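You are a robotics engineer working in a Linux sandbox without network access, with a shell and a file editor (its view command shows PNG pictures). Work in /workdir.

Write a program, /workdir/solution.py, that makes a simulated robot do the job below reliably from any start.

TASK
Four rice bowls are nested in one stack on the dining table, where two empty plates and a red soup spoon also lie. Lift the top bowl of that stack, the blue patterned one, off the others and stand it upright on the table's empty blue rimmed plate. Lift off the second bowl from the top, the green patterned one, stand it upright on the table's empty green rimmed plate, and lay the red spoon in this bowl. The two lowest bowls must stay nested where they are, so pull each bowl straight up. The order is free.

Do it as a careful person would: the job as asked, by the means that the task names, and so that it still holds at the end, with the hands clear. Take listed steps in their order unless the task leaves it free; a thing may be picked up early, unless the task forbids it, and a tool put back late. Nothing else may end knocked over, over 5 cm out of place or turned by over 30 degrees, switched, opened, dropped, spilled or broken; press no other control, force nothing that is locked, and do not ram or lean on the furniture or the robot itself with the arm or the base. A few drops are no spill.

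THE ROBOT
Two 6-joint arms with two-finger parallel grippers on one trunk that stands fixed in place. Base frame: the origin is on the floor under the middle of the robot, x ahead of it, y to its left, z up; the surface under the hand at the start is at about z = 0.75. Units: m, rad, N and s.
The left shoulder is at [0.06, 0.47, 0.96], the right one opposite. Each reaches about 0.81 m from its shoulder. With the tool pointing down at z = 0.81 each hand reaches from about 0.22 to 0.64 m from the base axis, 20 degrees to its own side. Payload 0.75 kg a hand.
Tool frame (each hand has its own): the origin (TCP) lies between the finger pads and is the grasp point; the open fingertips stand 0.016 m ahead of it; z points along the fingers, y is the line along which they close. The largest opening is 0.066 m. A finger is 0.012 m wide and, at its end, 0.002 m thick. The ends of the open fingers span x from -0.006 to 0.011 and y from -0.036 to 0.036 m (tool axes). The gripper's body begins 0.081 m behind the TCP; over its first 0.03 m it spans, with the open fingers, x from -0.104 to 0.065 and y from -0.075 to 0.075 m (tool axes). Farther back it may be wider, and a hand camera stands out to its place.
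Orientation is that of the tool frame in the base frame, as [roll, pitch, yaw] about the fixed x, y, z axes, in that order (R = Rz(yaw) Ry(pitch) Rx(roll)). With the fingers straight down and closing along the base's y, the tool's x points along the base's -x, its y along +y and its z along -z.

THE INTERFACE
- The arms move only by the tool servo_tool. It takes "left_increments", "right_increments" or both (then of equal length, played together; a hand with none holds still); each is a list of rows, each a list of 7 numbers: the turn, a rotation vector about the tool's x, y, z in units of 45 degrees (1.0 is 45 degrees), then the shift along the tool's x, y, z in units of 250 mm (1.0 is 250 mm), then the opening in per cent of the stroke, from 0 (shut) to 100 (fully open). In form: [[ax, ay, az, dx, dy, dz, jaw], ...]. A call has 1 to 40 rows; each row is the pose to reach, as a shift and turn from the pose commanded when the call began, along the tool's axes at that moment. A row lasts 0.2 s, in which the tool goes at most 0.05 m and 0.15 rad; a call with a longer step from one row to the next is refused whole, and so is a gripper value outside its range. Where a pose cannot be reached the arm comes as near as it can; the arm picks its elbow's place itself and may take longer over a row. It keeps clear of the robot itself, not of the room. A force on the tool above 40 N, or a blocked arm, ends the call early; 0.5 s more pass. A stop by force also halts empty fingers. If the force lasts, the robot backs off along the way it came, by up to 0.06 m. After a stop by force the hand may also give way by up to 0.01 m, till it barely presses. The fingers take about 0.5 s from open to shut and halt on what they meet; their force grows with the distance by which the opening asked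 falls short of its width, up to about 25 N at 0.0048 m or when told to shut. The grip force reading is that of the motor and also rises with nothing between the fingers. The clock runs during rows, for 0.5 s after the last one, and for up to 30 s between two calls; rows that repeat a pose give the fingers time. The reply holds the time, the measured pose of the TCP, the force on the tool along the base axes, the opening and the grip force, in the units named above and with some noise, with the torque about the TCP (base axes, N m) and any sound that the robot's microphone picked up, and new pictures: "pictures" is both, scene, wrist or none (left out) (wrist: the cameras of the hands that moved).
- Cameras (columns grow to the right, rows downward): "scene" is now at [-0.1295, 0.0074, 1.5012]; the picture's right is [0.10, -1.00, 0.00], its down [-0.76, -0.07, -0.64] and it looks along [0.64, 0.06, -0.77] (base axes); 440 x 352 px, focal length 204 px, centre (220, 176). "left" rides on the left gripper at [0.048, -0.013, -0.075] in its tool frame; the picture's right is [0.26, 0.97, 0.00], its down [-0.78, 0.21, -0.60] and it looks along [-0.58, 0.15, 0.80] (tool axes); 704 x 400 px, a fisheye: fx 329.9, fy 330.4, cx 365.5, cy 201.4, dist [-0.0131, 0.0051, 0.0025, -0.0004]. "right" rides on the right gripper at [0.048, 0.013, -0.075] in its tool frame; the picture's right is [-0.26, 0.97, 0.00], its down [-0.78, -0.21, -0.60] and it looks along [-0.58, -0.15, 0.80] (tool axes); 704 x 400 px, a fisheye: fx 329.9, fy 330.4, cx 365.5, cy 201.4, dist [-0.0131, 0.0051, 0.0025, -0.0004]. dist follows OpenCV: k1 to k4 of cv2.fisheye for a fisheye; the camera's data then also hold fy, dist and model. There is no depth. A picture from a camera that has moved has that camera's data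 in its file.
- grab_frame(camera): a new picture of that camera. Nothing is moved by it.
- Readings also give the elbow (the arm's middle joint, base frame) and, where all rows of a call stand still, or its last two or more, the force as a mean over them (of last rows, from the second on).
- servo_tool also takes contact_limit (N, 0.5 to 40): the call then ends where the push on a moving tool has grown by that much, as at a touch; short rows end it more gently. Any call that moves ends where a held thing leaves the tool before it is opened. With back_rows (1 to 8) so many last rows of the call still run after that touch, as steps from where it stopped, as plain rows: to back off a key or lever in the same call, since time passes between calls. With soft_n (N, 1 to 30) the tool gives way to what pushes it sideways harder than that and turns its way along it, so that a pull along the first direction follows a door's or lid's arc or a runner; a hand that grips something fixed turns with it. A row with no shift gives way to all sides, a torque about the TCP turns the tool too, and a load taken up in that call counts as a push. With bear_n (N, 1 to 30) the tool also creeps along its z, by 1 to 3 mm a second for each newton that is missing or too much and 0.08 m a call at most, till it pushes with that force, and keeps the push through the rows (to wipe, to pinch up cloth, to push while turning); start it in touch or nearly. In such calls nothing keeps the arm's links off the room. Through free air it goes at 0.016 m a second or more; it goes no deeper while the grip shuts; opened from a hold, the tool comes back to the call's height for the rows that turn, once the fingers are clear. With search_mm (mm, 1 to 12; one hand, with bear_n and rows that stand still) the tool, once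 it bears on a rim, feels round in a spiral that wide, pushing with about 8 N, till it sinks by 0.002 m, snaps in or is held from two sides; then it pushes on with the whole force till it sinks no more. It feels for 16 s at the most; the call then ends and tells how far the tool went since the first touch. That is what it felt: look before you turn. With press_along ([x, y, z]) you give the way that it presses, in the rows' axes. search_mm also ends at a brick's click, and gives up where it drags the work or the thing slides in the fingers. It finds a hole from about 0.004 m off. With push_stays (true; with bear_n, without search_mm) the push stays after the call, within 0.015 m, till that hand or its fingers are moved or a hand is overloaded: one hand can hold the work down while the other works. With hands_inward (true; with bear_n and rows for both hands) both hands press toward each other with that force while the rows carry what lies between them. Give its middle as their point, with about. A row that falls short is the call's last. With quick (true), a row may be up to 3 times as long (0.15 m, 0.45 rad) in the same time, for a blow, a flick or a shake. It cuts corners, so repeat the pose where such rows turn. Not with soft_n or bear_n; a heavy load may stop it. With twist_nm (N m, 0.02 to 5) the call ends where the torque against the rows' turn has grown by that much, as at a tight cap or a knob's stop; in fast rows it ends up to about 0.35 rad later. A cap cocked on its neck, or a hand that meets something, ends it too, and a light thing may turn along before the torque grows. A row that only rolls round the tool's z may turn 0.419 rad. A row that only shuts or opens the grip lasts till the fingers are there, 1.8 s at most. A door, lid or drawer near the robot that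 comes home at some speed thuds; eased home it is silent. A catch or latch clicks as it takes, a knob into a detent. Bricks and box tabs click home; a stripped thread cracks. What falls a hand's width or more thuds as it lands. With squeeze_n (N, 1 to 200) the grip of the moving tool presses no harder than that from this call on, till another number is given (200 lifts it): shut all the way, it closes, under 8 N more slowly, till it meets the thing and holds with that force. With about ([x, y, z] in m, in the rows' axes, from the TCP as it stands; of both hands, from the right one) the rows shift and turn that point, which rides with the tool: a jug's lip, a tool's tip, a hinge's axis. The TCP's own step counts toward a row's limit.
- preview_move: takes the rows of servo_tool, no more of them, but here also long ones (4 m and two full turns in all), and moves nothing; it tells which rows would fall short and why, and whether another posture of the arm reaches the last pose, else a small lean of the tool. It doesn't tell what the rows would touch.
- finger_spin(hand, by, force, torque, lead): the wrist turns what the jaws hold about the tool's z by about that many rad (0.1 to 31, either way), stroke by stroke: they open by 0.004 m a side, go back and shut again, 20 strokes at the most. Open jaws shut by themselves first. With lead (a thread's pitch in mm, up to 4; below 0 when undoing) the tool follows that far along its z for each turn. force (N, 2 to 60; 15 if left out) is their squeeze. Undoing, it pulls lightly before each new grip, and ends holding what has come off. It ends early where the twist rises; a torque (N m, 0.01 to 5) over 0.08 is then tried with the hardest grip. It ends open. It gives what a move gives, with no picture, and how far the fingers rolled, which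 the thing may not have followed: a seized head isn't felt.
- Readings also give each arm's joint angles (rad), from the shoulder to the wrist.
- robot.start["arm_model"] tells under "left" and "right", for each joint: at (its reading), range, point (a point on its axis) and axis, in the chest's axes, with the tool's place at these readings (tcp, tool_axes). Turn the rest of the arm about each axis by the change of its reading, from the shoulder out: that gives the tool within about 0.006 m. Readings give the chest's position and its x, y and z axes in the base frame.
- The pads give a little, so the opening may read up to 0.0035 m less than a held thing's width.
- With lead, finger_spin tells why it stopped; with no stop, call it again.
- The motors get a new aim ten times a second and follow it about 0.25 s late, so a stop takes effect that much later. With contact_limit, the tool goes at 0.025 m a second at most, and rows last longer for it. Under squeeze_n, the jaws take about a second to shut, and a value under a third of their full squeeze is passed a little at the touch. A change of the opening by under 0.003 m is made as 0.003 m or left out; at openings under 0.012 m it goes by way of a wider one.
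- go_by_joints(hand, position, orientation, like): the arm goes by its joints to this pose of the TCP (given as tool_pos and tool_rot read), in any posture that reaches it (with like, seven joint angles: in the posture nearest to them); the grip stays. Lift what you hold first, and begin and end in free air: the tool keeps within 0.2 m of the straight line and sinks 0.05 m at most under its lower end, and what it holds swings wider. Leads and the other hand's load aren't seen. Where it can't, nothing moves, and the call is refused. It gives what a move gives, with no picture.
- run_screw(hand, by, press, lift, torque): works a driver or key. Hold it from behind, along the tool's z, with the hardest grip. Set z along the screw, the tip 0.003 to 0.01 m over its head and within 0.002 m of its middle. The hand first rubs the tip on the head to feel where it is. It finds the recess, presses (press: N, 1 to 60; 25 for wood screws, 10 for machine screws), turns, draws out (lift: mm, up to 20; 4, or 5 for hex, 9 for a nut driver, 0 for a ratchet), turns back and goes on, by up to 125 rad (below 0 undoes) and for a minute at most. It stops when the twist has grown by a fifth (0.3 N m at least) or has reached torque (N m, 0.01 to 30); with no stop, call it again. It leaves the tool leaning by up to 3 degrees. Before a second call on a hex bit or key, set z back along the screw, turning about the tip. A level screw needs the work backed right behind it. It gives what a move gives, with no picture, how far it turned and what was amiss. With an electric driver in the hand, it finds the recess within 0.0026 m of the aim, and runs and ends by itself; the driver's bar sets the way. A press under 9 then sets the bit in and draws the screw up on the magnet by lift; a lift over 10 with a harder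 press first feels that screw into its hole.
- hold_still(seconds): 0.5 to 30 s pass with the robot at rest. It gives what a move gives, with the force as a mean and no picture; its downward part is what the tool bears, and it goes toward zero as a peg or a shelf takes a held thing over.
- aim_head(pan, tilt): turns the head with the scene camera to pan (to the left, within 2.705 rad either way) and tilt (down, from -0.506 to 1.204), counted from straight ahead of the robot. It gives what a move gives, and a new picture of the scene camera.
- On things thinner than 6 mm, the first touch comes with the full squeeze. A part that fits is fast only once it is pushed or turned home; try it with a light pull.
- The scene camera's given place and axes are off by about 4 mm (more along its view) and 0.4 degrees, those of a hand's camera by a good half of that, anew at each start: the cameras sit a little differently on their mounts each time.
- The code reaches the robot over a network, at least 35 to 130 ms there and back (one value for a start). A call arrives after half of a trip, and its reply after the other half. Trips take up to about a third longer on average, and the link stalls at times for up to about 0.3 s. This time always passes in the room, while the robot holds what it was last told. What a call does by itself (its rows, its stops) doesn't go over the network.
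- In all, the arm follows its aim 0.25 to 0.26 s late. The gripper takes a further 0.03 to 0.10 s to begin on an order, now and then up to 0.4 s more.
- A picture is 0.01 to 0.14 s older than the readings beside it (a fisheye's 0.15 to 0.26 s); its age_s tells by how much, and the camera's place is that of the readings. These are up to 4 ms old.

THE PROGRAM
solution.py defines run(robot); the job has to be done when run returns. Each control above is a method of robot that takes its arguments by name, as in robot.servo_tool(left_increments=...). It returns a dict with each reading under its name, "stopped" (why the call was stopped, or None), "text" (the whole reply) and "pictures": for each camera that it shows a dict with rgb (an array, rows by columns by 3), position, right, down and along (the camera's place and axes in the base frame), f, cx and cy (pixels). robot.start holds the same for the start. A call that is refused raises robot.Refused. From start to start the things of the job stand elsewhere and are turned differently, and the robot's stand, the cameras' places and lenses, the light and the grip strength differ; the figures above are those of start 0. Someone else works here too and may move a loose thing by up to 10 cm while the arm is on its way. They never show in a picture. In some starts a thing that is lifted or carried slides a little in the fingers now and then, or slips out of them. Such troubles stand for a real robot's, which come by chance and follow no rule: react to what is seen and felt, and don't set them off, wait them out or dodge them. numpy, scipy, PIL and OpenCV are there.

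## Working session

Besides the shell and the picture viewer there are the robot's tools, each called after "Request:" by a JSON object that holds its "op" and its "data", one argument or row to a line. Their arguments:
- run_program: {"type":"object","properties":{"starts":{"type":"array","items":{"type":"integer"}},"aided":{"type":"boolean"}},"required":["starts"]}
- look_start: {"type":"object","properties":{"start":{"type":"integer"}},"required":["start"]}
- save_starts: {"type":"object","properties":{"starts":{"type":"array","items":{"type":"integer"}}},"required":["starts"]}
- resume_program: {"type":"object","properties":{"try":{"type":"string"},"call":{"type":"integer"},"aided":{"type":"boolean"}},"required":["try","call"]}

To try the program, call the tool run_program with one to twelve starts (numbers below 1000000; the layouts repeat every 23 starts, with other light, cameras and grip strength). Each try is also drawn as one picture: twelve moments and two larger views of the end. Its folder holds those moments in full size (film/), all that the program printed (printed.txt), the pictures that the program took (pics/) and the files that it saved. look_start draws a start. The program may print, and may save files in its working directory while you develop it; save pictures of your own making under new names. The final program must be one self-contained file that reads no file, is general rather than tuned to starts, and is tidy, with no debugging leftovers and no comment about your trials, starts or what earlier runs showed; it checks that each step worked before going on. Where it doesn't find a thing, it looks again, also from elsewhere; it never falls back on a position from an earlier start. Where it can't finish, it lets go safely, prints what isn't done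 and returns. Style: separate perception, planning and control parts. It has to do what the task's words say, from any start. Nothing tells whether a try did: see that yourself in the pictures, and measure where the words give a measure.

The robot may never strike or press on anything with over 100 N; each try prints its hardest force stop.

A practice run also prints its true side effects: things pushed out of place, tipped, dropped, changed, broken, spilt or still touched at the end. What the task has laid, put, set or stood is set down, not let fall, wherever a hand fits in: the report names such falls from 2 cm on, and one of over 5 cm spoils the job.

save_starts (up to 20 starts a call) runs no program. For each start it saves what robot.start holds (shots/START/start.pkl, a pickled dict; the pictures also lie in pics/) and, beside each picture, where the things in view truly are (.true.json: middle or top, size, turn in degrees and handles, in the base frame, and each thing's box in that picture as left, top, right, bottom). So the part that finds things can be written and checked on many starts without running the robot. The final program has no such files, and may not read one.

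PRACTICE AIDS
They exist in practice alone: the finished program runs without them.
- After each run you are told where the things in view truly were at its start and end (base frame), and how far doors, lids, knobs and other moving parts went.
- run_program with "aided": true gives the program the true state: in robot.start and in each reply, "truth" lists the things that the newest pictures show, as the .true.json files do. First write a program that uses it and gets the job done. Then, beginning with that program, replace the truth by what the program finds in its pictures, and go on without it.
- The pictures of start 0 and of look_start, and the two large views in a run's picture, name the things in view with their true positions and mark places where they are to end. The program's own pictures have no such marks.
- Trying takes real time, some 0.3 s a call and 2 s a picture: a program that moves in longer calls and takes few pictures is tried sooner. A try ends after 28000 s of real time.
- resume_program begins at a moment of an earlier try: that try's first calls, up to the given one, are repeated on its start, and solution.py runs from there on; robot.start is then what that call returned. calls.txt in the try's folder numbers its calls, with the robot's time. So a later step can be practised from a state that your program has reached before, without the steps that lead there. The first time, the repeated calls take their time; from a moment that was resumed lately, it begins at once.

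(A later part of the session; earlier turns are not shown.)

```bash
cd /workdir && cat src/p4.py && cat dev/b10.py && cat dev/mk.sh dev/final.sh && ls dev dev/x
```

```text
# ======================================================================================
# Perception: the stove
# ======================================================================================

class Stove(Thing):
    """The stove behind the dishes. Its frame lies under the middle of its dark red front, with x into it."""

    HALF_WIDTH, FRONT = 0.165, (0.016, 0.066)  # the front's lower and upper edges
    # Upright boxes, each by two corners and its height: body, controls, pot and can, pot handle.
    BOXES = (((0.0, -0.165), (0.26, 0.165), 0.08), ((-0.021, -0.138), (0.0, -0.05), 0.062),
             ((0.03, -0.165), (0.26, 0.14), 0.18), ((-0.008, 0.005), (0.03, 0.075), 0.18))
    doubt = np.array([0.008, 0.008, 0.0, 0.0, 0.0, 0.02])

    @property
    def top(self):
        return self.pose.p

    @classmethod
    def contour(cls, margin=0.0):
        """A line down one side of the front, along its lower edge and up the other side."""
        side, low, high = cls.HALF_WIDTH + margin, cls.FRONT[0] - 1.5 * margin, cls.FRONT[1]
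        corners = [(0.0, side, high), (0.0, side, low), (0.0, -side, low), (0.0, -side, high)]
        return np.vstack([np.linspace(start, end, count)[1:-1]
                          for start, end, count in zip(corners, corners[1:], (12, 80, 12))])

    def gap(self, points):
        """How far these points stay from the stove."""
        local = self.pose.to_inner(points)
        return min(np.column_stack([low - local[:, :2], local[:, :2] - high, local[:, 2] - height]).max(axis=1).min()
                   for low, high, height in self.BOXES)

    def outline(self, shot, others):
        local = self.contour()
        pixels, free = self.in_view(shot, local, others)
        normals = unit(shot.project(self.pose.to_outer(self.contour(0.001))) - pixels)
        along = unit(np.gradient(pixels, axis=0))
        normals = unit(normals - along * np.sum(normals * along, axis=1, keepdims=True))
        return local[free], pixels[free], normals[free]

    @staticmethod
    def contrast(shot):
        red, green = (shot.rgb[..., i].astype(np.float32) for i in (0, 1))
        return 150 * (red - green) / (red + green + 20)


def find_stove(shot, dishes):
    """The stove as the scene camera shows it, or None."""
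    places = table_grid(0.008, 0.1, TABLE_Z).reshape(-1, 1, 3)
    places = places[places[:, 0, 0] > min(dish.top[0] for dish in dishes)]
    inside, outside = (sample(Stove.contrast(shot), shot.project(places + Stove.contour(margin)))
                       for margin in (-0.01, 0.01))
    stove = Stove(Pose(places[np.argmax(np.sum(inside - outside, axis=1)), 0]))
    seen = Sighting(shot, [stove], lambda _: shot.camera, SCENE_REACHES, screens=dishes)
    note('stove', sup=(seen.support[stove], seen.expected[stove]), p=seen.pose[stove].p)  #D
    return stove.at(seen.pose[stove]) if seen.support[stove] >= max(30, 0.5 * seen.expected[stove]) else None


# ======================================================================================
# Perception: the spoon
# ======================================================================================

class Spoon(Thing):
    """The red spoon. Its frame lies on the table under its middle, with x toward the handle's end."""

    HEAD = np.array([-0.0325, 0.0, 0.011])  # the middle of the head's rim
    HEAD_SIZE = np.array([0.0243, 0.0169, 0.0])
    HANDLE = np.array([[-0.008, 0.0, 0.010], [0.051, 0.0, 0.0246]])
    HANDLE_WIDTH = 0.0126
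    GRIP = np.array([0.005, 0.0, 0.012])  # on the handle, a little behind the head
    HOLLOW = -0.011  # from the head's rim to its bottom
    DIP = 0.38  # the tilt at which the handle just clears a bowl's rim
    doubt = np.array([0.01, 0.01, 0.0, 0.0, 0.0, 0.15])

    def __init__(self, pose, roll=0.0):
        super().__init__(pose)
        self.roll = roll  # about the handle, where it has tipped over between the fingers

    @property
    def top(self):
        return self.pose.to_outer(self.HANDLE[0])

    def parts(self):
        """Corners of the head and of each third of the handle, all of them convex."""
        rim = circle(1.0, 0.0, 12) * self.HEAD_SIZE
        head = self.HEAD + np.vstack([rim, 0.52 * rim + self.HOLLOW * UP])
        section = np.vstack([box_points([0.0], [-self.HANDLE_WIDTH / 2, self.HANDLE_WIDTH / 2], z)
                             for z in (-0.002, 0.001)])
        cuts = np.linspace(*self.HANDLE, 4)
        rolled = Pose().nudged(np.pad(self.roll * unit(cuts[1] - cuts[0]), (3, 0)), about=cuts[0])
        thirds = [np.vstack([start + section, end + section]) for start, end in zip(cuts, cuts[1:])]
        return [rolled.to_outer(part) for part in [head] + thirds]

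    @classmethod
    def contour(cls, margin=0.0):
        """A closed line round head and handle, this far outside their edges."""
        side = (cls.HANDLE_WIDTH / 2 + margin) * np.array([0.0, 1.0, 0.0])
        along = np.linspace(*cls.HANDLE, 26)[1:]
        end = cls.HANDLE[1] + [margin, 0.0, 0.0] + np.outer(np.linspace(-0.6, 0.6, 5), side)
        head = cls.HEAD + circle(1.0, 0.0, 48)[4:-3] * (cls.HEAD_SIZE + [margin, margin, 0.0])
        return np.vstack([head, along - side, end, along[::-1] + side])

    def outline(self, shot, others):
        local = self.contour()
        pixels, free = self.in_view(shot, local, others)
        return local[free], pixels[free], outward_normals(pixels)[free]

    def likeness(self, shot, red, screens):
        """How much redder the picture is just inside the outline than just outside it."""
        inside, outside = self.contour(-0.005), self.contour(0.006)
        pixels, free = self.in_view(shot, np.vstack([inside, outside]), screens)
        return ((sample(red, pixels) - 0.3) * free) @ np.repeat([1, -1], len(inside)) / len(inside)

    @staticmethod
    def contrast(shot):
        return shot.redness


class OverturnedSpoon(Spoon):
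    """The spoon lying face down, as it may after a slip."""

    HEAD = np.array([-0.0325, 0.0, 0.005])
    HANDLE = np.array([[-0.008, 0.0, 0.0085], [0.051, 0.0, 0.002]])
    GRIP = np.array([0.002, 0.0, 0.006])
    HOLLOW = 0.011
    DIP = 0.58


def bright_red(shot):
    """From 0 for wood and china to 1 for bright red; dark red counts for little."""
    red, blue = shot.rgb[..., 0].astype(np.float32), shot.rgb[..., 2]
    hue = np.clip((shot.redness / (red + 20) - 0.12) / 0.25, 0, 1)
    wood = (red - blue > 50) & (hue == 0)
    level = np.median(red[wood]) if wood.any() else 180.0
    return hue * np.clip((red / level - 0.4) / 0.35, 0, 1)


def red_spots(shot, red, count):
    """Places on the table where something red is as large as the spoon's head."""
    cell = 0.003
    grid = table_grid(cell, 0.04, TABLE_Z + Spoon.HEAD[2])
    flat = sample(red, shot.project(grid))
    score = cv2.GaussianBlur(flat, (0, 0), 0.007 / cell) - cv2.GaussianBlur(flat, (0, 0), 0.02 / cell)
    peaks = (score == cv2.dilate(score, np.ones((9, 9)))) & (score > 0.1)
    return grid[peaks][np.argsort(-score[peaks])[:count]]


def find_spoon(shot, camera_at, screens, last=None):
    """The spoon on the table, face up or down, with the sighting that shows it, or None.

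    Near the pose where it was last seen, less of it has to be in view than elsewhere.
    """
    red, searches = bright_red(shot), []
    if last is not None:
        steps = np.linspace(-0.018, 0.018, 7)
        searches.append((35, [last.pose @ Pose([along, across, 0.0]) for along in steps[::2] for across in steps]))
    for spot in red_spots(shot, red, 6):
        turns = [turn(yaw * UP) for yaw in np.arange(0, 2 * np.pi, 0.12)]
        searches.append((60, [Pose(spot - R @ Spoon.HEAD, R) for R in turns]))
    find_spoon.all = []  #D
    for least, poses in searches:
        found = None
        for kind in (Spoon, OverturnedSpoon):
            spoon = max(map(kind, poses), key=lambda spoon: spoon.likeness(shot, red, screens))
            if spoon.likeness(shot, red, screens) > 0.25:
                seen = Sighting(shot, [spoon], camera_at, WIDE_REACHES[1:], screens=screens)
                find_spoon.all.append((kind.__name__[0], seen.support[spoon], seen.expected[spoon]))  #D
                if seen.support[spoon] >= max(least, 0.65 * seen.expected[spoon]):
                    found, least = (spoon.at(seen.pose[spoon]), seen), seen.support[spoon] + 3
        if found:
            return found
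    return None


def spoon_in_hand(shot, hand, held, opening):
    """The held spoon anew if the picture shows that it has swung, slid or rolled in the fingers, else None."""
    lit = np.clip((shot.rgb.max(axis=2).astype(np.float32) - 70) / 60, 0, 1)  # black fingers may hide anything
    weight = lit * np.where(shot.redness > 20, bright_red(shot), np.clip((shot.redness - 20) / 15, -1, 0))
    weight = cv2.resize(weight, None, fx=0.5, fy=0.5, interpolation=cv2.INTER_AREA)

    def score(spoon):
        covered = np.zeros(weight.shape, np.uint8)
        for part in spoon.parts():
            pixels = shot.project((hand @ spoon.pose).to_outer(part))
            cv2.fillConvexPoly(covered, cv2.convexHull(np.round(pixels / 2).astype(np.int32)), 1)
        return weight[covered > 0].sum()

    def moved(swing, slide, roll):
        along = held.pose.R @ unit(held.HANDLE[1] - held.HANDLE[0])
        pose = held.pose.shifted(slide * along).nudged([0, 0, 0, 0, swing, 0], about=[0.004, 0.0, 0.009])
        return type(held)(pose, roll)

    rolls = (0.0,) if opening > held.HANDLE_WIDTH / 2 else (-np.pi / 2, np.pi / 2)
    options = list(itertools.product(np.arange(-15, 16) * 0.14, np.arange(-5, 6) * 0.005, rolls))
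    scores = {option: score(moved(*option)) for option in options}
    slight = [option for option in options if abs(option[0]) < 0.15 and abs(option[1]) < 0.006]
    best, usual = max(options, key=scores.get), max(slight, key=scores.get)
    spoon_in_hand.q = (np.round(best, 3), round(scores[best]), np.round(usual, 3), round(scores[usual]))  #D
    if scores[best] > max(1.3 * scores[usual], 0.0) + 100:
        return moved(*best)
    return None if held.roll in rolls else moved(*usual)


def red_area_in(shot, bowl):
    """How much red is seen through the bowl's mouth, in square metres of that mouth."""
    cell = 0.002
    offsets = np.mgrid[-0.05:0.05:cell, -0.05:0.05:cell].reshape(2, -1).T
    offsets = offsets[np.linalg.norm(offsets, axis=1) < 0.05]
    pixels = shot.project(bowl.top + np.pad(offsets, ((0, 0), (0, 1))))
    return float(np.sum(sample(bright_red(shot), pixels) > 0.3)) * cell ** 2
from b9 import *
import importlib
old={}
exec("".join(open(f"/workdir/dev/src_ctx6/p{i}.py").read() for i in range(6)),old)
for s in range(23):
    spoon,c,stack,D,S=scene(s)
    t=time.time(); b=best(spoon,stack,D,S); dt=time.time()-t
    if not b: print(s,'NONE'); continue
    cost,h,held,side=b; arm=A[side]
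    new=plan_laying(arm,h,held,stack,D+S)
    oh=old['Spoon'](held.pose); o=old['plan_laying'](arm,h,oh,stack,D+S)
    d=o.twist_to(new)
    out=[]
    for sw in (-1.4,-1.0,-.5,.5,1.0,1.4):
        m=Spoon(held.pose.nudged([0,0,0,0,sw,0],about=[.004,0,.009]))
        p=plan_laying(arm,h,m,stack,D+S)
        out.append('--' if p is None else '%2.0f/%3.0f'%(np.degrees(np.arccos(-p.R[2,2])),np.degrees(np.arcsin((p@m.pose).R[2,0]))))
    print(s,side[0],'%.1fs'%dt,'lean%2.0f'%np.degrees(np.arccos(-new.R[2,2])),d[:3]*1e3,np.degrees(d[3:]),*out)
#!/bin/bash
# usage: mk.sh [extra files]  -> development build with the recorder
cd /workdir; cat src/p?.py "$@" dev/rec.py > solution.py; python3 -m py_compile solution.py && wc -l solution.py
#!/bin/bash
# clean build
cd /workdir; cat src/p?.py | grep -v '#D$' > solution.py; python3 -m py_compile solution.py && wc -l solution.py
awk 'length>120{print FILENAME": "FNR": "length}' solution.py
python3 dev/lint.py solution.py
dev:
a.out
a1.py
a2.out
a2.py
a3.py
a4.py
a5.py
a6.py
a7.py
a8.py
a9.py
b.out
b1.py
b10.out
b10.py
b11.py
b12.py
b13.py
b14.py
b15.py
b16.py
b2.out
b2.py
b3.py
b4.py
b5.py
b6.py
b7.py
b8.py
b9.py
build.sh
carry.py
common.py
e1.py
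e2.py
e3.py
e4.py
ed.py
f1.py
final.sh
fing.py
fing2.py
fing3.py
fm_left.png
fm_right.png
g1.py
g2.py
geo.py
kin.py
lib0.py
lint.py
mk.sh
pic.py
r1.py
r10.py
r11.py
r2.py
r3.py
r4.py
r5.py
r6.py
r7.py
r8.py
r9.py
rec.py
res.py
s1.py
s2.py
s3.py
s4.py
s5.py
s6.py
s7.py
sc0.png
sc1.png
show.py
sp.py
src_ctx3
src_ctx4
src_ctx5
src_ctx6
t1.py
t2.py
t3.py
t4.py
t5.py
t6.py
t7.py
t8.py
v.png
w0.png
w1.png
x

dev/x:
arm.py
e10.py
e11.py
e12.py
e5.py
e6.py
e7.py
e8.py
e9.py
p3b.py
t.py
```

```bash
cd /workdir && cat src/p3.py && cat src/p1.py | sed -n 1,155p
```

```text
# ======================================================================================
# Perception: plates and bowls
# ======================================================================================

# How far edges are sought in each round of a fit, in pixels.
SCENE_REACHES = (4, 2.5, 2)
NEAR_REACHES = (14, 7, 3)
WIDE_REACHES = (30, 18, 9, 4, 3)


def outward_normals(pixels):
    """Unit normals of a closed outline."""
    along = unit(np.roll(pixels, -1, axis=0) - np.roll(pixels, 1, axis=0))
    normals = np.column_stack([along[:, 1], -along[:, 0]])
    return normals * np.sign(np.sum(normals * (pixels - pixels.mean(axis=0))))


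class Thing:
    """Something on the table, with a pose and an outline that can be fitted to pictures."""

    def __init__(self, pose):
        self.pose = pose

    def at(self, pose):
        twin = copy.copy(self)
        twin.pose = pose
        return twin

    def in_view(self, shot, local, dishes):
        """The pixels of these points of the thing, and which of them are in view."""
        points = self.pose.to_outer(local)
        pixels = shot.project(points)
        free = shot.sees(pixels)
        for dish in dishes:
            free &= ~dish.covers(shot.camera.p, points, 0.001)
        return pixels, free


class Dish(Thing):
    """A plate, a bowl or a stack of bowls: circles about one axis, with the origin at the foot."""

    doubt = np.array([0.003, 0.003, 0.0, 0.0, 0.0, 0.0])  # of the shifts along x, y, z and the turns about them

    def __init__(self, foot, rims, body=()):
        super().__init__(Pose(foot))
        self.rims, self.body = list(rims), list(body)
        self.under = None  # the plate that it stands on
        self.handled_at = None  # the bearing of the part of the rim that has to stay free for a hand

    @classmethod
    def plate(cls, xy):
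        return cls([xy[0], xy[1], TABLE_Z], [(PLATE_RADIUS, PLATE_HEIGHT)])

    @classmethod
    def bowls(cls, xy, count=1, foot_z=TABLE_Z):
        rims = [(BOWL_RADIUS, BOWL_HEIGHT + k * BOWL_PITCH) for k in range(count)]
        return cls([xy[0], xy[1], foot_z], rims, BOWL_BODY)

    @property
    def radius(self):
        return self.rims[-1][0]

    @property
    def top(self):
        return self.pose.to_outer([0.0, 0.0, self.rims[-1][1]])

    @property
    def tilt(self):
        return float(np.arccos(min(self.pose.R[2, 2], 1.0)))

    def recount(self, change):
        """One bowl more or fewer in this stack."""
        self.rims = Dish.bowls((0, 0), len(self.rims) + change).rims

    def covers(self, eye, points, margin, but=None):
        """Whether the lines of sight from the eye through these points pass through the dish."""
        eye, points = self.pose.to_inner(eye), self.pose.to_inner(points)
        rays = points - eye
        covered = np.zeros(len(points), bool)
        for ring in self.rims + self.body:
            if ring != but:
                travel = (ring[1] - eye[2]) / np.minimum(rays[:, 2:], -1e-6)
                covered |= np.linalg.norm(eye[:2] + rays[:, :2] * travel, axis=1) < ring[0] + margin
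        return covered

    def gap(self, points):
        """How far these points stay from the dish."""
        radii, heights = np.array(sorted(self.rims + self.body, key=lambda ring: ring[1])).T
        local = self.pose.to_inner(points)
        beside = np.hypot(local[:, 0], local[:, 1]) - np.interp(local[:, 2] + 0.01, heights, radii)
        return np.maximum(beside, local[:, 2] - heights[-1]).min()

    def outline(self, shot, others):
        """The rim points that stand out against the table, with their pixels and outward normals."""
        parts = []
        for rim in self.rims:
            local = circle(*rim, 180)
            points = self.pose.to_outer(local)
            pixels = shot.project(points)
            normals = outward_normals(pixels)
            free = shot.sees(pixels) & ~self.covers(shot.camera.p, points, 0.0, but=rim)
            for other in others:
                free &= ~other.covers(shot.camera.p, points, 0.003)
            behind = shot.colours(pixels + 5 * normals)
            free &= (behind[:, 0] > behind[:, 2]) | (behind.min(axis=1) > 120)
            parts.append((local[free], pixels[free], normals[free]))
        return [np.vstack(part) for part in zip(*parts)]

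    @staticmethod
    def contrast(shot):
        return shot.paleness


class Sighting:
    """Things and camera, moved within their doubts till the outlines fit one picture.

    camera_at maps six numbers of unit doubt to the camera's pose; guesses are level shifts to
    begin with for some of the things; screens are dishes that only hide what is behind them.
    """

    def __init__(self, shot, things, camera_at, reaches, guesses=None, screens=()):
        shot = copy.copy(shot)
        twists = np.array([np.pad((guesses or {}).get(thing, (0.0, 0.0)), (0, 4)) for thing in things])
        doubts = np.maximum([thing.doubt for thing in things], np.abs(twists))
        free = doubts > 0
        x = np.concatenate([np.zeros(7), twists[free]])
        sigma = np.concatenate([np.ones(6), [0.4], doubts[free]])

        def poses(x):
            twists[free] = x[7:]
            return [thing.pose.nudged(twist, about=thing.top) for thing, twist in zip(things, twists)]

        def gaps(x):
            camera = camera_at(x[:6])
            return [np.sum((shot.project(pose.to_outer(local), camera) - edges) * normals, axis=1) + x[6]
                    for pose, (local, edges, normals) in zip(poses(x), matches)]

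        for reach in reaches:
            shot.camera = camera_at(x[:6])
            placed = [thing.at(pose) for thing, pose in zip(things, poses(x))]
            matches, expected = [], []
            for thing in placed:
                others = [other for other in placed if other is not thing] + list(screens)
                local, pixels, normals = thing.outline(shot, others)
                edges, found = falling_edges(thing.contrast(shot), shot.hidden, pixels, normals, reach, 4.0)
                matches.append((local[found], edges[found], normals[found]))
                expected.append(len(local))
            x, covariance = robust_fit(lambda x: np.concatenate(gaps(x)), x, sigma,
                                       max(0.6, reach / 5), noise=1.5, rounds=3)
        tolerance, self.share, self.least = (0.7, 0.7, 60) if shot.lens.dist is None else (1.4, 0.5, 22)
        self.camera_error, self.camera_doubt = x[:6], covariance[:6, :6]
        self.pose = dict(zip(things, poses(x)))
        self.expected = dict(zip(things, expected))
        self.support = {thing: int(np.sum(np.abs(gap) < tolerance)) for thing, gap in zip(things, gaps(x))}
        self.gaps = gaps(x); self.matches = matches  #D

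    def shows(self, dish):
        return self.support[dish] >= max(self.least, self.share * self.expected[dish])

    def shows_well(self, dish):
        return self.support[dish] >= max(self.least, 40, 0.7 * self.expected[dish])

    def misses(self, dish):
        """Whether the dish should have been seen and was not."""
        return self.expected[dish] >= 1.3 * self.least and not self.shows(dish)

    def allows(self, dish):
        """Whether the little that could be seen of the dish, if anything, is there."""
        return self.support[dish] >= self.share * self.expected[dish] - 5

    def vouches(self, dish):
        """Whether the dish is seen, or is hidden against its own plate, which is seen."""
        return self.shows(dish) or (not self.misses(dish) and dish.under is not None and self.shows(dish.under))


def table_grid(cell, border, z):
    """Points at the height z over the work area and a border round it."""
    xs, ys = (np.arange(low - border, high + border, cell) for low, high in WORK_AREA)
    return np.stack([*np.meshgrid(xs, ys, indexing="ij"), np.full((len(xs), len(ys)), z)], axis=-1)


def find_rings(shot, radius, z, count):
    """Middles of the likeliest pale discs of this radius on the level plane at z."""
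    cell = 0.003
    grid = table_grid(cell, radius, z)
    pixels = shot.project(grid)
    pale = cv2.GaussianBlur(sample(shot.paleness, pixels), (0, 0), 1.2)
    slope = np.stack(np.gradient(pale), axis=-1)
    slope *= (shot.sees(pixels) / (np.linalg.norm(slope, axis=-1) + 4.0))[..., None]
    half = int(radius / cell) + 5
    offsets = np.stack(np.mgrid[-half:half + 1, -half:half + 1], axis=-1) * cell
    ring = np.exp(-0.5 * ((np.linalg.norm(offsets, axis=-1) - radius) / 0.003) ** 2)
    inward = -unit(offsets) * (ring / ring.sum())[..., None]
    score = sum(cv2.filter2D(slope[..., i].astype(float), -1, inward[..., i],
                             borderType=cv2.BORDER_CONSTANT) for i in range(2))
    peaks = (score == cv2.dilate(score, np.ones((13, 13)))) & (score > 0.08)
    for axis, (low, high) in enumerate(WORK_AREA):
        peaks &= (grid[..., axis] > low) & (grid[..., axis] < high)
    return list(grid[peaks][np.argsort(-score[peaks])[:count], :2])


def could_stand(dish, xy, places):
    """Whether someone can have shifted the dish here, when the dishes are at these places."""
    if dish.under is not None:
        return level_distance(xy, places[dish.under].p) < 0.05
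    others = [pose for other, pose in places.items() if other is not dish and other.under is None]
    return level_distance(xy, dish.top) < 0.125 and all(level_distance(xy, pose.p) > 0.1 for pose in others)


def follow_dishes(shot, dishes, camera_at, reaches, screens=()):
    """Moves the dishes to where the picture shows them, also those that someone has shifted.

    A dish that is seen at a shallow angle is easily mistaken for another, and is left where it was.
    """
    seen, guesses = Sighting(shot, dishes, camera_at, reaches, screens=screens), {}
    below = [dish for dish in dishes if unit(shot.camera.p - dish.top)[2] > 0.55]
    for dish in below:
        for xy in find_rings(shot, dish.radius, dish.top[2], 4) if seen.misses(dish) else []:
            if could_stand(dish, xy, seen.pose):
                tried = {**guesses, dish: xy - dish.top[:2]}
                other = Sighting(shot, dishes, camera_at, reaches, tried, screens)
                if other.shows_well(dish) and sum(other.support.values()) > sum(seen.support.values()):
                    seen, guesses = other, tried
                    break
    for dish in below:
        if seen.vouches(dish) and not seen.shows(dish):
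            dish.pose = dish.pose.shifted(seen.pose[dish.under].p - dish.under.pose.p)
    for dish in filter(seen.shows, below):
        dish.pose = seen.pose[dish]
    return seen


def find_dishes(shot, model, known=()):
    """All dishes like this model that the scene camera shows beside the known ones, clearest first."""
    found = []
    for xy in find_rings(shot, model.radius, model.top[2], 8):
        dish = model.at(Pose([xy[0], xy[1], model.pose.p[2]]))
        seen = Sighting(shot, [dish], lambda _: shot.camera, SCENE_REACHES, screens=known)
        if seen.shows(dish):
            found.append((seen.support[dish], dish.at(seen.pose[dish])))
    distinct = []
    for _, dish in sorted(found, key=lambda entry: -entry[0]):
        if all(level_distance(dish.top, other.top) > model.radius for other in distinct):
            distinct.append(dish)
    return distinct


def colour_name(tint):
    """Name of a colour that is given relative to the white china beside it."""
    red, green, blue = tint
    if tint.max() - tint.min() < 0.04:
        return None
    if red >= max(green, blue):
        return "brown" if green - blue > 0.2 * (red - blue) else "red"
    return "blue" if blue > green else "green"


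def plate_colour(shot, plate, others):
    """Colour of the thin band inside a plate's edge, if it is blue or green."""
    radii = np.arange(0.066, 0.0785, 0.0005)
    points = np.stack([plate.pose.to_outer(circle(r, PLATE_HEIGHT - 0.001)) for r in radii], axis=1)
    pixels = shot.project(points)
    free = shot.sees(pixels).all(axis=1)
    for other in others:
        free &= ~other.covers(shot.camera.p, points[:, -1], 0.012)
    if free.sum() < 20:
        return None
    colours = shot.colours(pixels[free])
    band = colours[np.arange(len(colours)), colours[..., 0].argmin(axis=1)]
    tint = np.median(band / np.maximum(colours[:, :4].mean(axis=1), 1.0), axis=0)
    name = colour_name(tint)
    return name if name in ("blue", "green") else None


def band_colours(shot, stack):
    """Colours of the bands under the rims of a stack that is seen from the side, top one first."""
    step, slack = 0.0005, 0.008
    count = len(stack.rims)
    depths = np.arange(BAND_DEPTH - slack, BAND_DEPTH + (count - 1) * BOWL_PITCH + slack + step, step)
    facing = bearing(shot.camera.p - stack.top)
    wall = np.array([heading(facing + angle) for angle in np.linspace(-0.3, 0.3, 21)]) * 0.056
    profile = np.median(shot.colours(shot.project(stack.top + wall - depths[:, None, None] * UP)), axis=1)
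    white = np.percentile(profile[int(slack / step):-int(slack / step)], 60, axis=0)
    tints = gaussian_filter1d(profile / np.maximum(white, 1.0), 1.0, axis=0)
    strength = np.ptp(tints, axis=1)
    strength -= gaussian_filter1d(strength, 0.003 / step)
    comb = np.round(np.arange(count) * BOWL_PITCH / step).astype(int)
    first = max(range(len(depths) - comb[-1]), key=lambda i: strength[i + comb].min())
    return [colour_name(tint) for tint in tints[first + comb]]


# ======================================================================================
# Perception: a bowl that has fallen
# ======================================================================================

# A bowl at any tilt shows an edge all along its rim, and plain china just inside it.
RIM, MOUTH = circle(BOWL_RADIUS, 0.0, 48), circle(0.8 * BOWL_RADIUS, 0.0, 48)


def rim_signs(shot, plates, blur):
    """Two images: nearness to an edge of china, the plates' aside, and how unlike plain china a pixel is."""
    china = (shot.rgb[..., 2] > 0.72 * shot.rgb[..., 0]).astype(np.uint8)
    china = cv2.dilate(cv2.morphologyEx(china, cv2.MORPH_OPEN, np.ones((5, 5))), np.ones((5, 5))) > 0
    light = cv2.GaussianBlur(shot.rgb[..., 2], (0, 0), 1.2)
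    edges = (cv2.Canny(light, 12, 28, L2gradient=True) > 0) & china & (shot.hidden == 0)
    rows, columns = np.nonzero(edges)
    points = shot.on_plane(np.column_stack([columns, rows]), TABLE_Z + PLATE_HEIGHT)
    for plate in plates:
        band = np.abs(np.linalg.norm(points - plate.top, axis=1) - PLATE_RADIUS + 0.003) < 0.007
        edges[rows[band], columns[band]] = False
    distance = cv2.distanceTransform((~edges).astype(np.uint8), cv2.DIST_L2, 3)
    nearness = np.exp(-0.5 * (distance / blur) ** 2)
    return nearness, np.maximum(nearness, ~china & (shot.hidden == 0))


class RimEvidence:
    """What several pictures together tell of where a bowl's rim may be."""

    def __init__(self, shots, plates, blur):
        self.shots = shots
        self.edges, self.flaws = zip(*(rim_signs(shot, plates, blur) for shot in shots))

    def _mean(self, images, points):
        return np.mean([sample(image, shot.project(points)) for shot, image in zip(self.shots, images)], axis=0)

    def score(self, rim):
        return np.mean(self._mean(self.edges, rim.to_outer(RIM)) - self._mean(self.flaws, rim.to_outer(MOUTH)))

    def candidates(self, near, count):
        """The best poses of a rim on a grid of places round this one, and of tilts."""
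        cell, pad, half = 0.004, 15, np.array([36, 44, 8])
        middle = np.array([near[0], near[1], TABLE_Z + BOWL_HEIGHT + 0.03])
        steps = np.meshgrid(*(np.arange(-n - pad, n + pad + 1) for n in half), indexing="ij")
        grid = middle + cell * np.stack(steps, axis=-1)
        votes = [(100 * self._mean(images, grid)).astype(np.int16) for images in (self.edges, self.flaws)]
        leans = np.arange(-8, 9) * 0.13
        tilts = [turn([a, b, 0.0]) for a in leans for b in leans if np.hypot(a, b) < 1.05]
        scores = np.zeros((len(tilts), *(2 * half + 1)), np.int16)
        for score, R in zip(scores, tilts):
            for ring, vote in ((RIM, votes[0]), (MOUTH, -votes[1])):
                for corner in np.round(ring @ R.T / cell).astype(int) + pad:
                    score += vote[tuple(map(slice, corner, corner + score.shape))]
        best, tilt = scores.max(axis=0), scores.argmax(axis=0)
        peaks = np.argwhere(best == maximum_filter(best, (5, 5, 3)))
        peaks = peaks[np.argsort(-best[tuple(peaks.T)])[:count]]
        return [Pose(middle + cell * (peak - half), tilts[tilt[tuple(peak)]]) for peak in peaks]

    def refined(self, rim):
        def moved(x):
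            return rim.nudged(np.append(x, 0.0) * [0.003, 0.003, 0.003, 0.05, 0.05, 0.0])

        return moved(minimize(lambda x: -self.score(moved(x)), np.zeros(5), options={"eps": 0.03, "maxiter": 12}).x)


def find_fallen_bowl(shots, near, dishes):
    """The bowl, upright or not, that these pictures show besides the known dishes, or None."""
    plates = [dish for dish in dishes if not dish.body]
    coarse, fine = RimEvidence(shots, plates, 3.0), RimEvidence(shots, plates, 1.8)
    rims = [fine.refined(coarse.refined(rim)) for rim in coarse.candidates(near, 10)]
    note('rims', near=near, rims=[(fine.score(rim), rim.p, rim.R) for rim in rims], dishes=[(d.pose.p, d.pose.R, d.rims) for d in dishes])  #D
    for rim in sorted(rims, key=fine.score, reverse=True):
        bowl = Dish.bowls((0, 0)).at(rim @ Pose(-BOWL_HEIGHT * UP))
        under = [dish.top[2] for dish in dishes if dish.body and level_distance(dish.top, bowl.top) < 0.06]
        lowest = max(under) + 0.6 * BOWL_PITCH if under else TABLE_Z + BOWL_HEIGHT - 0.006
        if fine.score(rim) > 0.24 and bowl.top[2] > lowest and bowl.tilt < 1.1:
            return bowl
    return None


def nested_in(bowl, dishes):
    """The bowls on whose axis this one stands, or None."""
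    return next((dish for dish in dishes
                 if dish.body and bowl.tilt < 0.2 and level_distance(bowl.top, dish.top) < 0.018), None)


# ======================================================================================
# Geometry
# ======================================================================================

def turn(rotvec):
    """Rotation matrix of a rotation vector."""
    return cv2.Rodrigues(np.array(rotvec, dtype=float))[0]


def rotvec_of(matrix):
    return Rotation.from_matrix(matrix).as_rotvec()


def unit(vector):
    vector = np.asarray(vector, dtype=float)
    return vector / np.maximum(np.linalg.norm(vector, axis=-1, keepdims=True), 1e-12)


def heading(angle):
    """Level unit vector at this angle from the base's x."""
    return np.array([np.cos(angle), np.sin(angle), 0.0])


def bearing(vector):
    return np.arctan2(vector[1], vector[0])


def level_distance(a, b):
    return float(np.hypot(a[0] - b[0], a[1] - b[1]))


def nearest_rotation(matrix):
    u, _, v = np.linalg.svd(np.asarray(matrix, dtype=float))
    return u @ v


def circle(radius, height, count=120):
    angle = np.arange(count) * 2 * np.pi / count
    return np.column_stack([radius * np.cos(angle), radius * np.sin(angle), np.full(count, height)])


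def box_points(xs, ys, z):
    return np.array([[x, y, z] for x in xs for y in ys])


class Pose:
    """A frame: its origin p and its axes, the columns of R."""

    def __init__(self, p=(0.0, 0.0, 0.0), R=None):
        self.p = np.array(p, dtype=float)
        self.R = np.eye(3) if R is None else np.array(R, dtype=float)

    def __matmul__(self, other):
        return Pose(self.p + self.R @ other.p, self.R @ other.R)

    def inverse(self):
        return Pose(-self.R.T @ self.p, self.R.T)

    def to_outer(self, points):
        return np.asarray(points) @ self.R.T + self.p

    def to_inner(self, points):
        return (np.asarray(points) - self.p) @ self.R

    def shifted(self, shift):
        return Pose(self.p + shift, self.R)

    def nudged(self, twist, about=None):
        """Turned by twist[3:], about a point or its own origin, and shifted by twist[:3], in outer axes."""
        R, about = turn(twist[3:]), self.p if about is None else about
        return Pose(about + R @ (self.p - about) + twist[:3], R @ self.R)

    def twist_to(self, other):
        return np.concatenate([other.p - self.p, rotvec_of(other.R @ self.R.T)])


class Lens:
    """Pinhole or fisheye projection of one picture."""

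    def __init__(self, picture):
        self.focal = np.array([picture["f"], picture.get("fy", picture["f"])])
        self.centre = np.array([picture["cx"], picture["cy"]], dtype=float)
        self.dist = np.array(picture["dist"]) if picture.get("model") == "fisheye" else None
        if self.dist is None:
            self.centre -= 0.5

    def _stretch(self, angle):
        k, a2 = self.dist, angle * angle
        return 1 + a2 * (k[0] + a2 * (k[1] + a2 * (k[2] + a2 * k[3])))

    def pixels(self, points):
        if self.dist is None:
            return points[..., :2] / np.maximum(points[..., 2:], 1e-6) * self.focal + self.centre
        off_axis = np.hypot(points[..., 0], points[..., 1]) + 1e-12
        angle = np.minimum(np.arctan2(off_axis, points[..., 2]), 1.6)
        scale = angle * self._stretch(angle) / off_axis
        return points[..., :2] * scale[..., None] * self.focal + self.centre

    def rays(self, pixels):
        flat = (np.asarray(pixels, dtype=float) - self.centre) / self.focal
        if self.dist is None:
            return unit(np.concatenate([flat, np.ones_like(flat[..., :1])], axis=-1))
        stretched = np.linalg.norm(flat, axis=-1, keepdims=True) + 1e-12
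        angle = stretched
        for _ in range(5):
            angle = stretched / self._stretch(angle)
        return np.concatenate([flat * np.sin(angle) / stretched, np.cos(angle)], axis=-1)


class Kinematics:
    """One arm's chain of joints, as the robot describes it at the start."""

    def __init__(self, start, side):
        model = start["arm_model"][side]
        chest = Pose(start["chest position"], nearest_rotation(np.array(start["chest axes"]).T))
        self.moving = [i for i, axis in enumerate(model["axis"]) if np.any(axis)]
        self.home = np.array(model["at"])[self.moving]
        self.limits = np.array(model["range"])[self.moving]
        self.points = chest.to_outer(np.array(model["point"])[self.moving])
        self.axes = unit(np.array(model["axis"])[self.moving]) @ chest.R.T
        self.tool = chest @ Pose(model["tcp"], nearest_rotation(np.array(model["tool_axes"]).T))
        self.shoulder = self.points[1]
        self.wrist = self.tool.to_inner(self.points[4])  # in the tool frame

    def chain(self, joints):
        """The tool's pose, and a point on each joint's axis with that axis."""
        R, shift = np.eye(3), np.zeros(3)
        points, axes = np.empty((6, 3)), np.empty((6, 3))
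        for i in range(6):
            points[i], axes[i] = R @ self.points[i] + shift, R @ self.axes[i]
            R = R @ turn(self.axes[i] * (joints[i] - self.home[i]))
            shift = points[i] - R @ self.points[i]
        return Pose(shift, R) @ self.tool, points, axes

    def forward(self, joints):
        return self.chain(joints)[0]

    def jacobian(self, joints):
        tool, points, axes = self.chain(joints)
        return tool, np.vstack([np.cross(axes, tool.p - points).T, axes.T])

    def inverse(self, goal, seed):
        """Joints near the seed that give this pose, or None."""
        joints = np.array(seed, dtype=float)
        for _ in range(40):
            tool, J = self.jacobian(joints)
            error = tool.twist_to(goal)
            if np.abs(error).max() < 2e-5:
                return joints
            step = np.linalg.solve(J.T @ J + 1e-5 * np.eye(6), J.T @ error)
            joints = joints + step * min(1.0, 0.4 / np.abs(step).max())
            joints = np.clip(joints, self.limits[:, 0], self.limits[:, 1])
        return None
```

```bash
cd /workdir && cat dev/rec.py dev/res.py dev/ed.py dev/b9.py dev/b13.py; cat dev/x/e12.py; ls; ls runs 2>/dev/null | tail -5
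```

```text
# ---- development recorder (not part of the final program) ----
import pickle as _pickle, traceback as _tb
_LOG = []
def note(*a, **k):
    _LOG.append(('note', a, k))
class _Rec:
    def __init__(s, robot):
        s._r = robot; s.start = robot.start; s.Refused = robot.Refused; _LOG.append(('start', {}, s._pack(robot.start)))
    def _pack(s, r):
        r = dict(r); r['pictures'] = {k: {**v, 'rgb': cv2.imencode('.png', np.asarray(v['rgb']))[1]} for k, v in (r.get('pictures') or {}).items()}
        return r
    def __getattr__(s, name):
        def call(**k):
            try: r = getattr(s._r, name)(**k)
            except s.Refused as e:
                _LOG.append((name, k, {'refused': str(e)})); raise
            _LOG.append((name, k, s._pack(r))); return r
        return call
_run = run
def run(robot):
    try: _run(_Rec(robot))
    except Exception: print(_tb.format_exc()[-900:])
    finally: _pickle.dump(_LOG, open('log.pkl', 'wb'))
from common import *
import sys,re
np.set_printoptions(precision=1)
def verdict(d):
    return open(d+'/printed.txt').read()
for d in sorted(glob.glob(f'/workdir/runs/{sys.argv[1]}_*')):
    print(d.split('/')[-1], [f for f in __import__('os').listdir(d)])
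    break
def sub(path, old, new):
    s=open(path).read(); assert s.count(old)==1,(path,old,s.count(old)); open(path,'w').write(s.replace(old,new))
def between(path, a, b, new):
    s=open(path).read(); i=s.index(a); j=s.index(b,i) if b else len(s); open(path,'w').write(s[:i]+new+s[j:])
from common import *
import time,sys
exec("".join(open(f"/workdir/src/p{i}.py").read() for i in range(7)))
st=load(0)
class Rb: start=st
A={s:Arm(Rb,s) for s in('left','right')}
def lying(x,y,yaw): return Spoon(Pose([x,y,TABLE_Z],turn(yaw*UP)))
def scene(s,dx=0):
    T=truth(s); sp=T['melamine soup spoon']; c=T['blue flower rice bowl']['centre']; spoon=lying(*sp['centre'][:2],np.radians(sp['yaw']))
    stack=Dish.bowls(c,2); stack.handled_at=PINCH_BEARING+.15; gp=Dish.plate(T['green rimmed side plate']['centre']); bp=Dish.plate(T['blue rimmed side plate']['centre'])
    return spoon,c,stack,[stack,gp,bp,Dish.bowls(bp.top,2,.7555)],[Stove(Pose([c[0]+.2+dx,c[1]-.03,TABLE_Z]))]
def best(spoon,stack,D,S):
    P=[(plan_spoon_grasp(A[side],spoon,stack,D,S,[]),side) for side in A]; P=[(*p,s) for p,s in P if p]
    return min(P,key=lambda p:p[0]) if P else None
def tell(spoon,stack,D,S):
    t=time.time(); b=best(spoon,stack,D,S)
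    if not b: return 'NONE %.1fs'%(time.time()-t)
    cost,h,held,side=b; K=A[side].kinematics; P=h.to_outer(hand_points(.032))
    askew=np.degrees(bearing((h@held.pose).R[:,0])-bearing(spoon.pose.R[:,0])+np.pi)%360-180
    return '%s c%.2f lean%.0f roll%.0f askew%.0f gap%.0f stove%.0f reach%.0f %.1fs'%(side[0],cost,np.degrees(np.arccos(-h.R[2,2])),np.degrees(np.arcsin(h.R[2,1])),askew,1e3*clearance(P,D),1e3*clearance(P,S),1e3*np.linalg.norm(h.to_outer(K.wrist)-K.shoulder),time.time()-t)
if __name__=='__main__':
  for s in range(23):
    spoon,c,stack,D,S=scene(s); S2=scene(s,-.01)[4]
    print(s,tell(spoon,stack,D,S),'|',tell(spoon,stack,D,S2))
from b9 import *
import sys
rng=np.random.default_rng(int(sys.argv[1])); mode=sys.argv[2]; N=int(sys.argv[3]); bad=0;n=0
for k in range(N):
  for s in range(23):
    spoon,c,stack,D,S=scene(s)
    true_stove=S[0]
    sh=np.r_[rng.normal([-.005,-.003],.003),0]; stack.pose=stack.pose.shifted(sh)
    if mode=='moved':
        for _ in range(200):
            d=rng.uniform(.05,.1)*heading(rng.uniform(0,6.3)); m=Spoon(spoon.pose.nudged(np.r_[d,0,0,0]))
            P=m.pose.to_outer(m.contour())
            if clearance(P+[0,0,.04],[x for x in D if x.body])>.004 and min(level_distance(p,x.top)-x.radius for p in P for x in D)>.004 and clearance(P,S)>.006 and P[:,0].min()>.29 and np.linalg.norm(m.pose.p[:2])<.67: break
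        spoon=m
    spoon=Spoon(spoon.pose.nudged(np.r_[rng.normal(0,.003,2),0,0,0,rng.normal(0,.02)]))
    S=[Stove(true_stove.pose.shifted(np.r_[rng.normal([-.003,.0],[.006,.008]),0]))]
    b=best(spoon,stack,D,S); n+=1
    if not b:
        bad+=1
        # second chance: green bowl on its plate
        g=Dish.bowls(D[1].top,1,.7555); one=Dish.bowls(stack.top,1)
        b2=best(spoon,g,[one,D[1],D[2],D[3],g],S)
        print(s,np.round(spoon.pose.p[:2],3).tolist(),round(np.degrees(bearing(spoon.pose.R[:,0]))),'stack',c[:2],'second' if b2 else 'NONE',flush=True)
print(bad,n)

_lay = Workplace.lay_spoon
def lay_spoon(self, arm, bowl):
    if not self.drops: return _lay(self, arm, bowl)
    kind = self.drops.pop(); rng = self.rng; held = arm.load; now = arm.pose @ held.pose; st = self.stoves[0]
    for _ in range(3000):
        if kind == 'knob': p = st.pose.to_outer([rng.uniform(-0.06, -0.04), rng.uniform(-0.15, 0.06), 0.0]); h = 0.004; roll = 0.0
        else: p = st.pose.to_outer([rng.uniform(-0.12, -0.06), rng.uniform(-0.15, 0.25), 0.0]); h = rng.uniform(0.01, 0.05); roll = rng.choice([-1, 1]) * rng.uniform(0.5, 1.1)
        pose = Pose(p + h * UP, turn((bearing(now.R[:, 0]) + rng.uniform(-0.7, 0.7)) * UP) @ turn([roll, 0, 0]))
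        hand = pose @ held.pose.inverse()
        P = pose.to_outer(held.contour()); P[:, 2] = 0.76
        body = np.vstack([backed_off(hand, b).to_outer(hand_points(0.026)) for b in (0, 0.03, 0.06)])
        if (min(np.hypot(*(P - d.top)[:, :2].T).min() - d.radius for d in self.dishes) > 0.012 and clearance(P, self.stoves) > 0.008
                and clearance(body, self.dishes + self.stoves) > 0.006 and body[:, 2].min() > TABLE_Z + 0.002 and not overreach(arm, hand) and arm.reaches(hand)
                and arm.trace([backed_off(hand, 0.1).shifted(0.03 * UP), hand]) is not None): break
    else:
        print('no drop place'); return lay_spoon(self, arm, bowl)
    arm.rise(0.9); arm.move(backed_off(hand, 0.1).shifted(0.03 * UP)); arm.move(backed_off(hand, 0.05)); arm.move(hand, step=0.008)
    note('drop', kind=kind, p=p, roll=round(roll, 2))
    arm.release(0.026); arm.move(backed_off(hand, 0.08), step=0.012)
    raise Slip('test')
Workplace.lay_spoon = lay_spoon
def do(self):
    place = self.place; place.prepare(); self.read_plates(self.find_dishes())
    place.rng = np.random.default_rng(int(1e4 * abs(place.robot.start["left_tool_pos"][0])))
    self.serve("blue", self.stack)
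    place.move_bowl(place.right, self.stack, self.bowls["blue"])
    self.stack.handled_at = PINCH_BEARING + 0.15
    place.drops = ['high', 'knob', 'high', 'knob']
    self.try_spoon(self.stack, place.right)
    self.to_do.discard('green')
Job.do = do
__pycache__
dev
pics
runs
shots
solution.py
src
start0
039_start70
039_start71
039_start72
039_start73
039_start74
```

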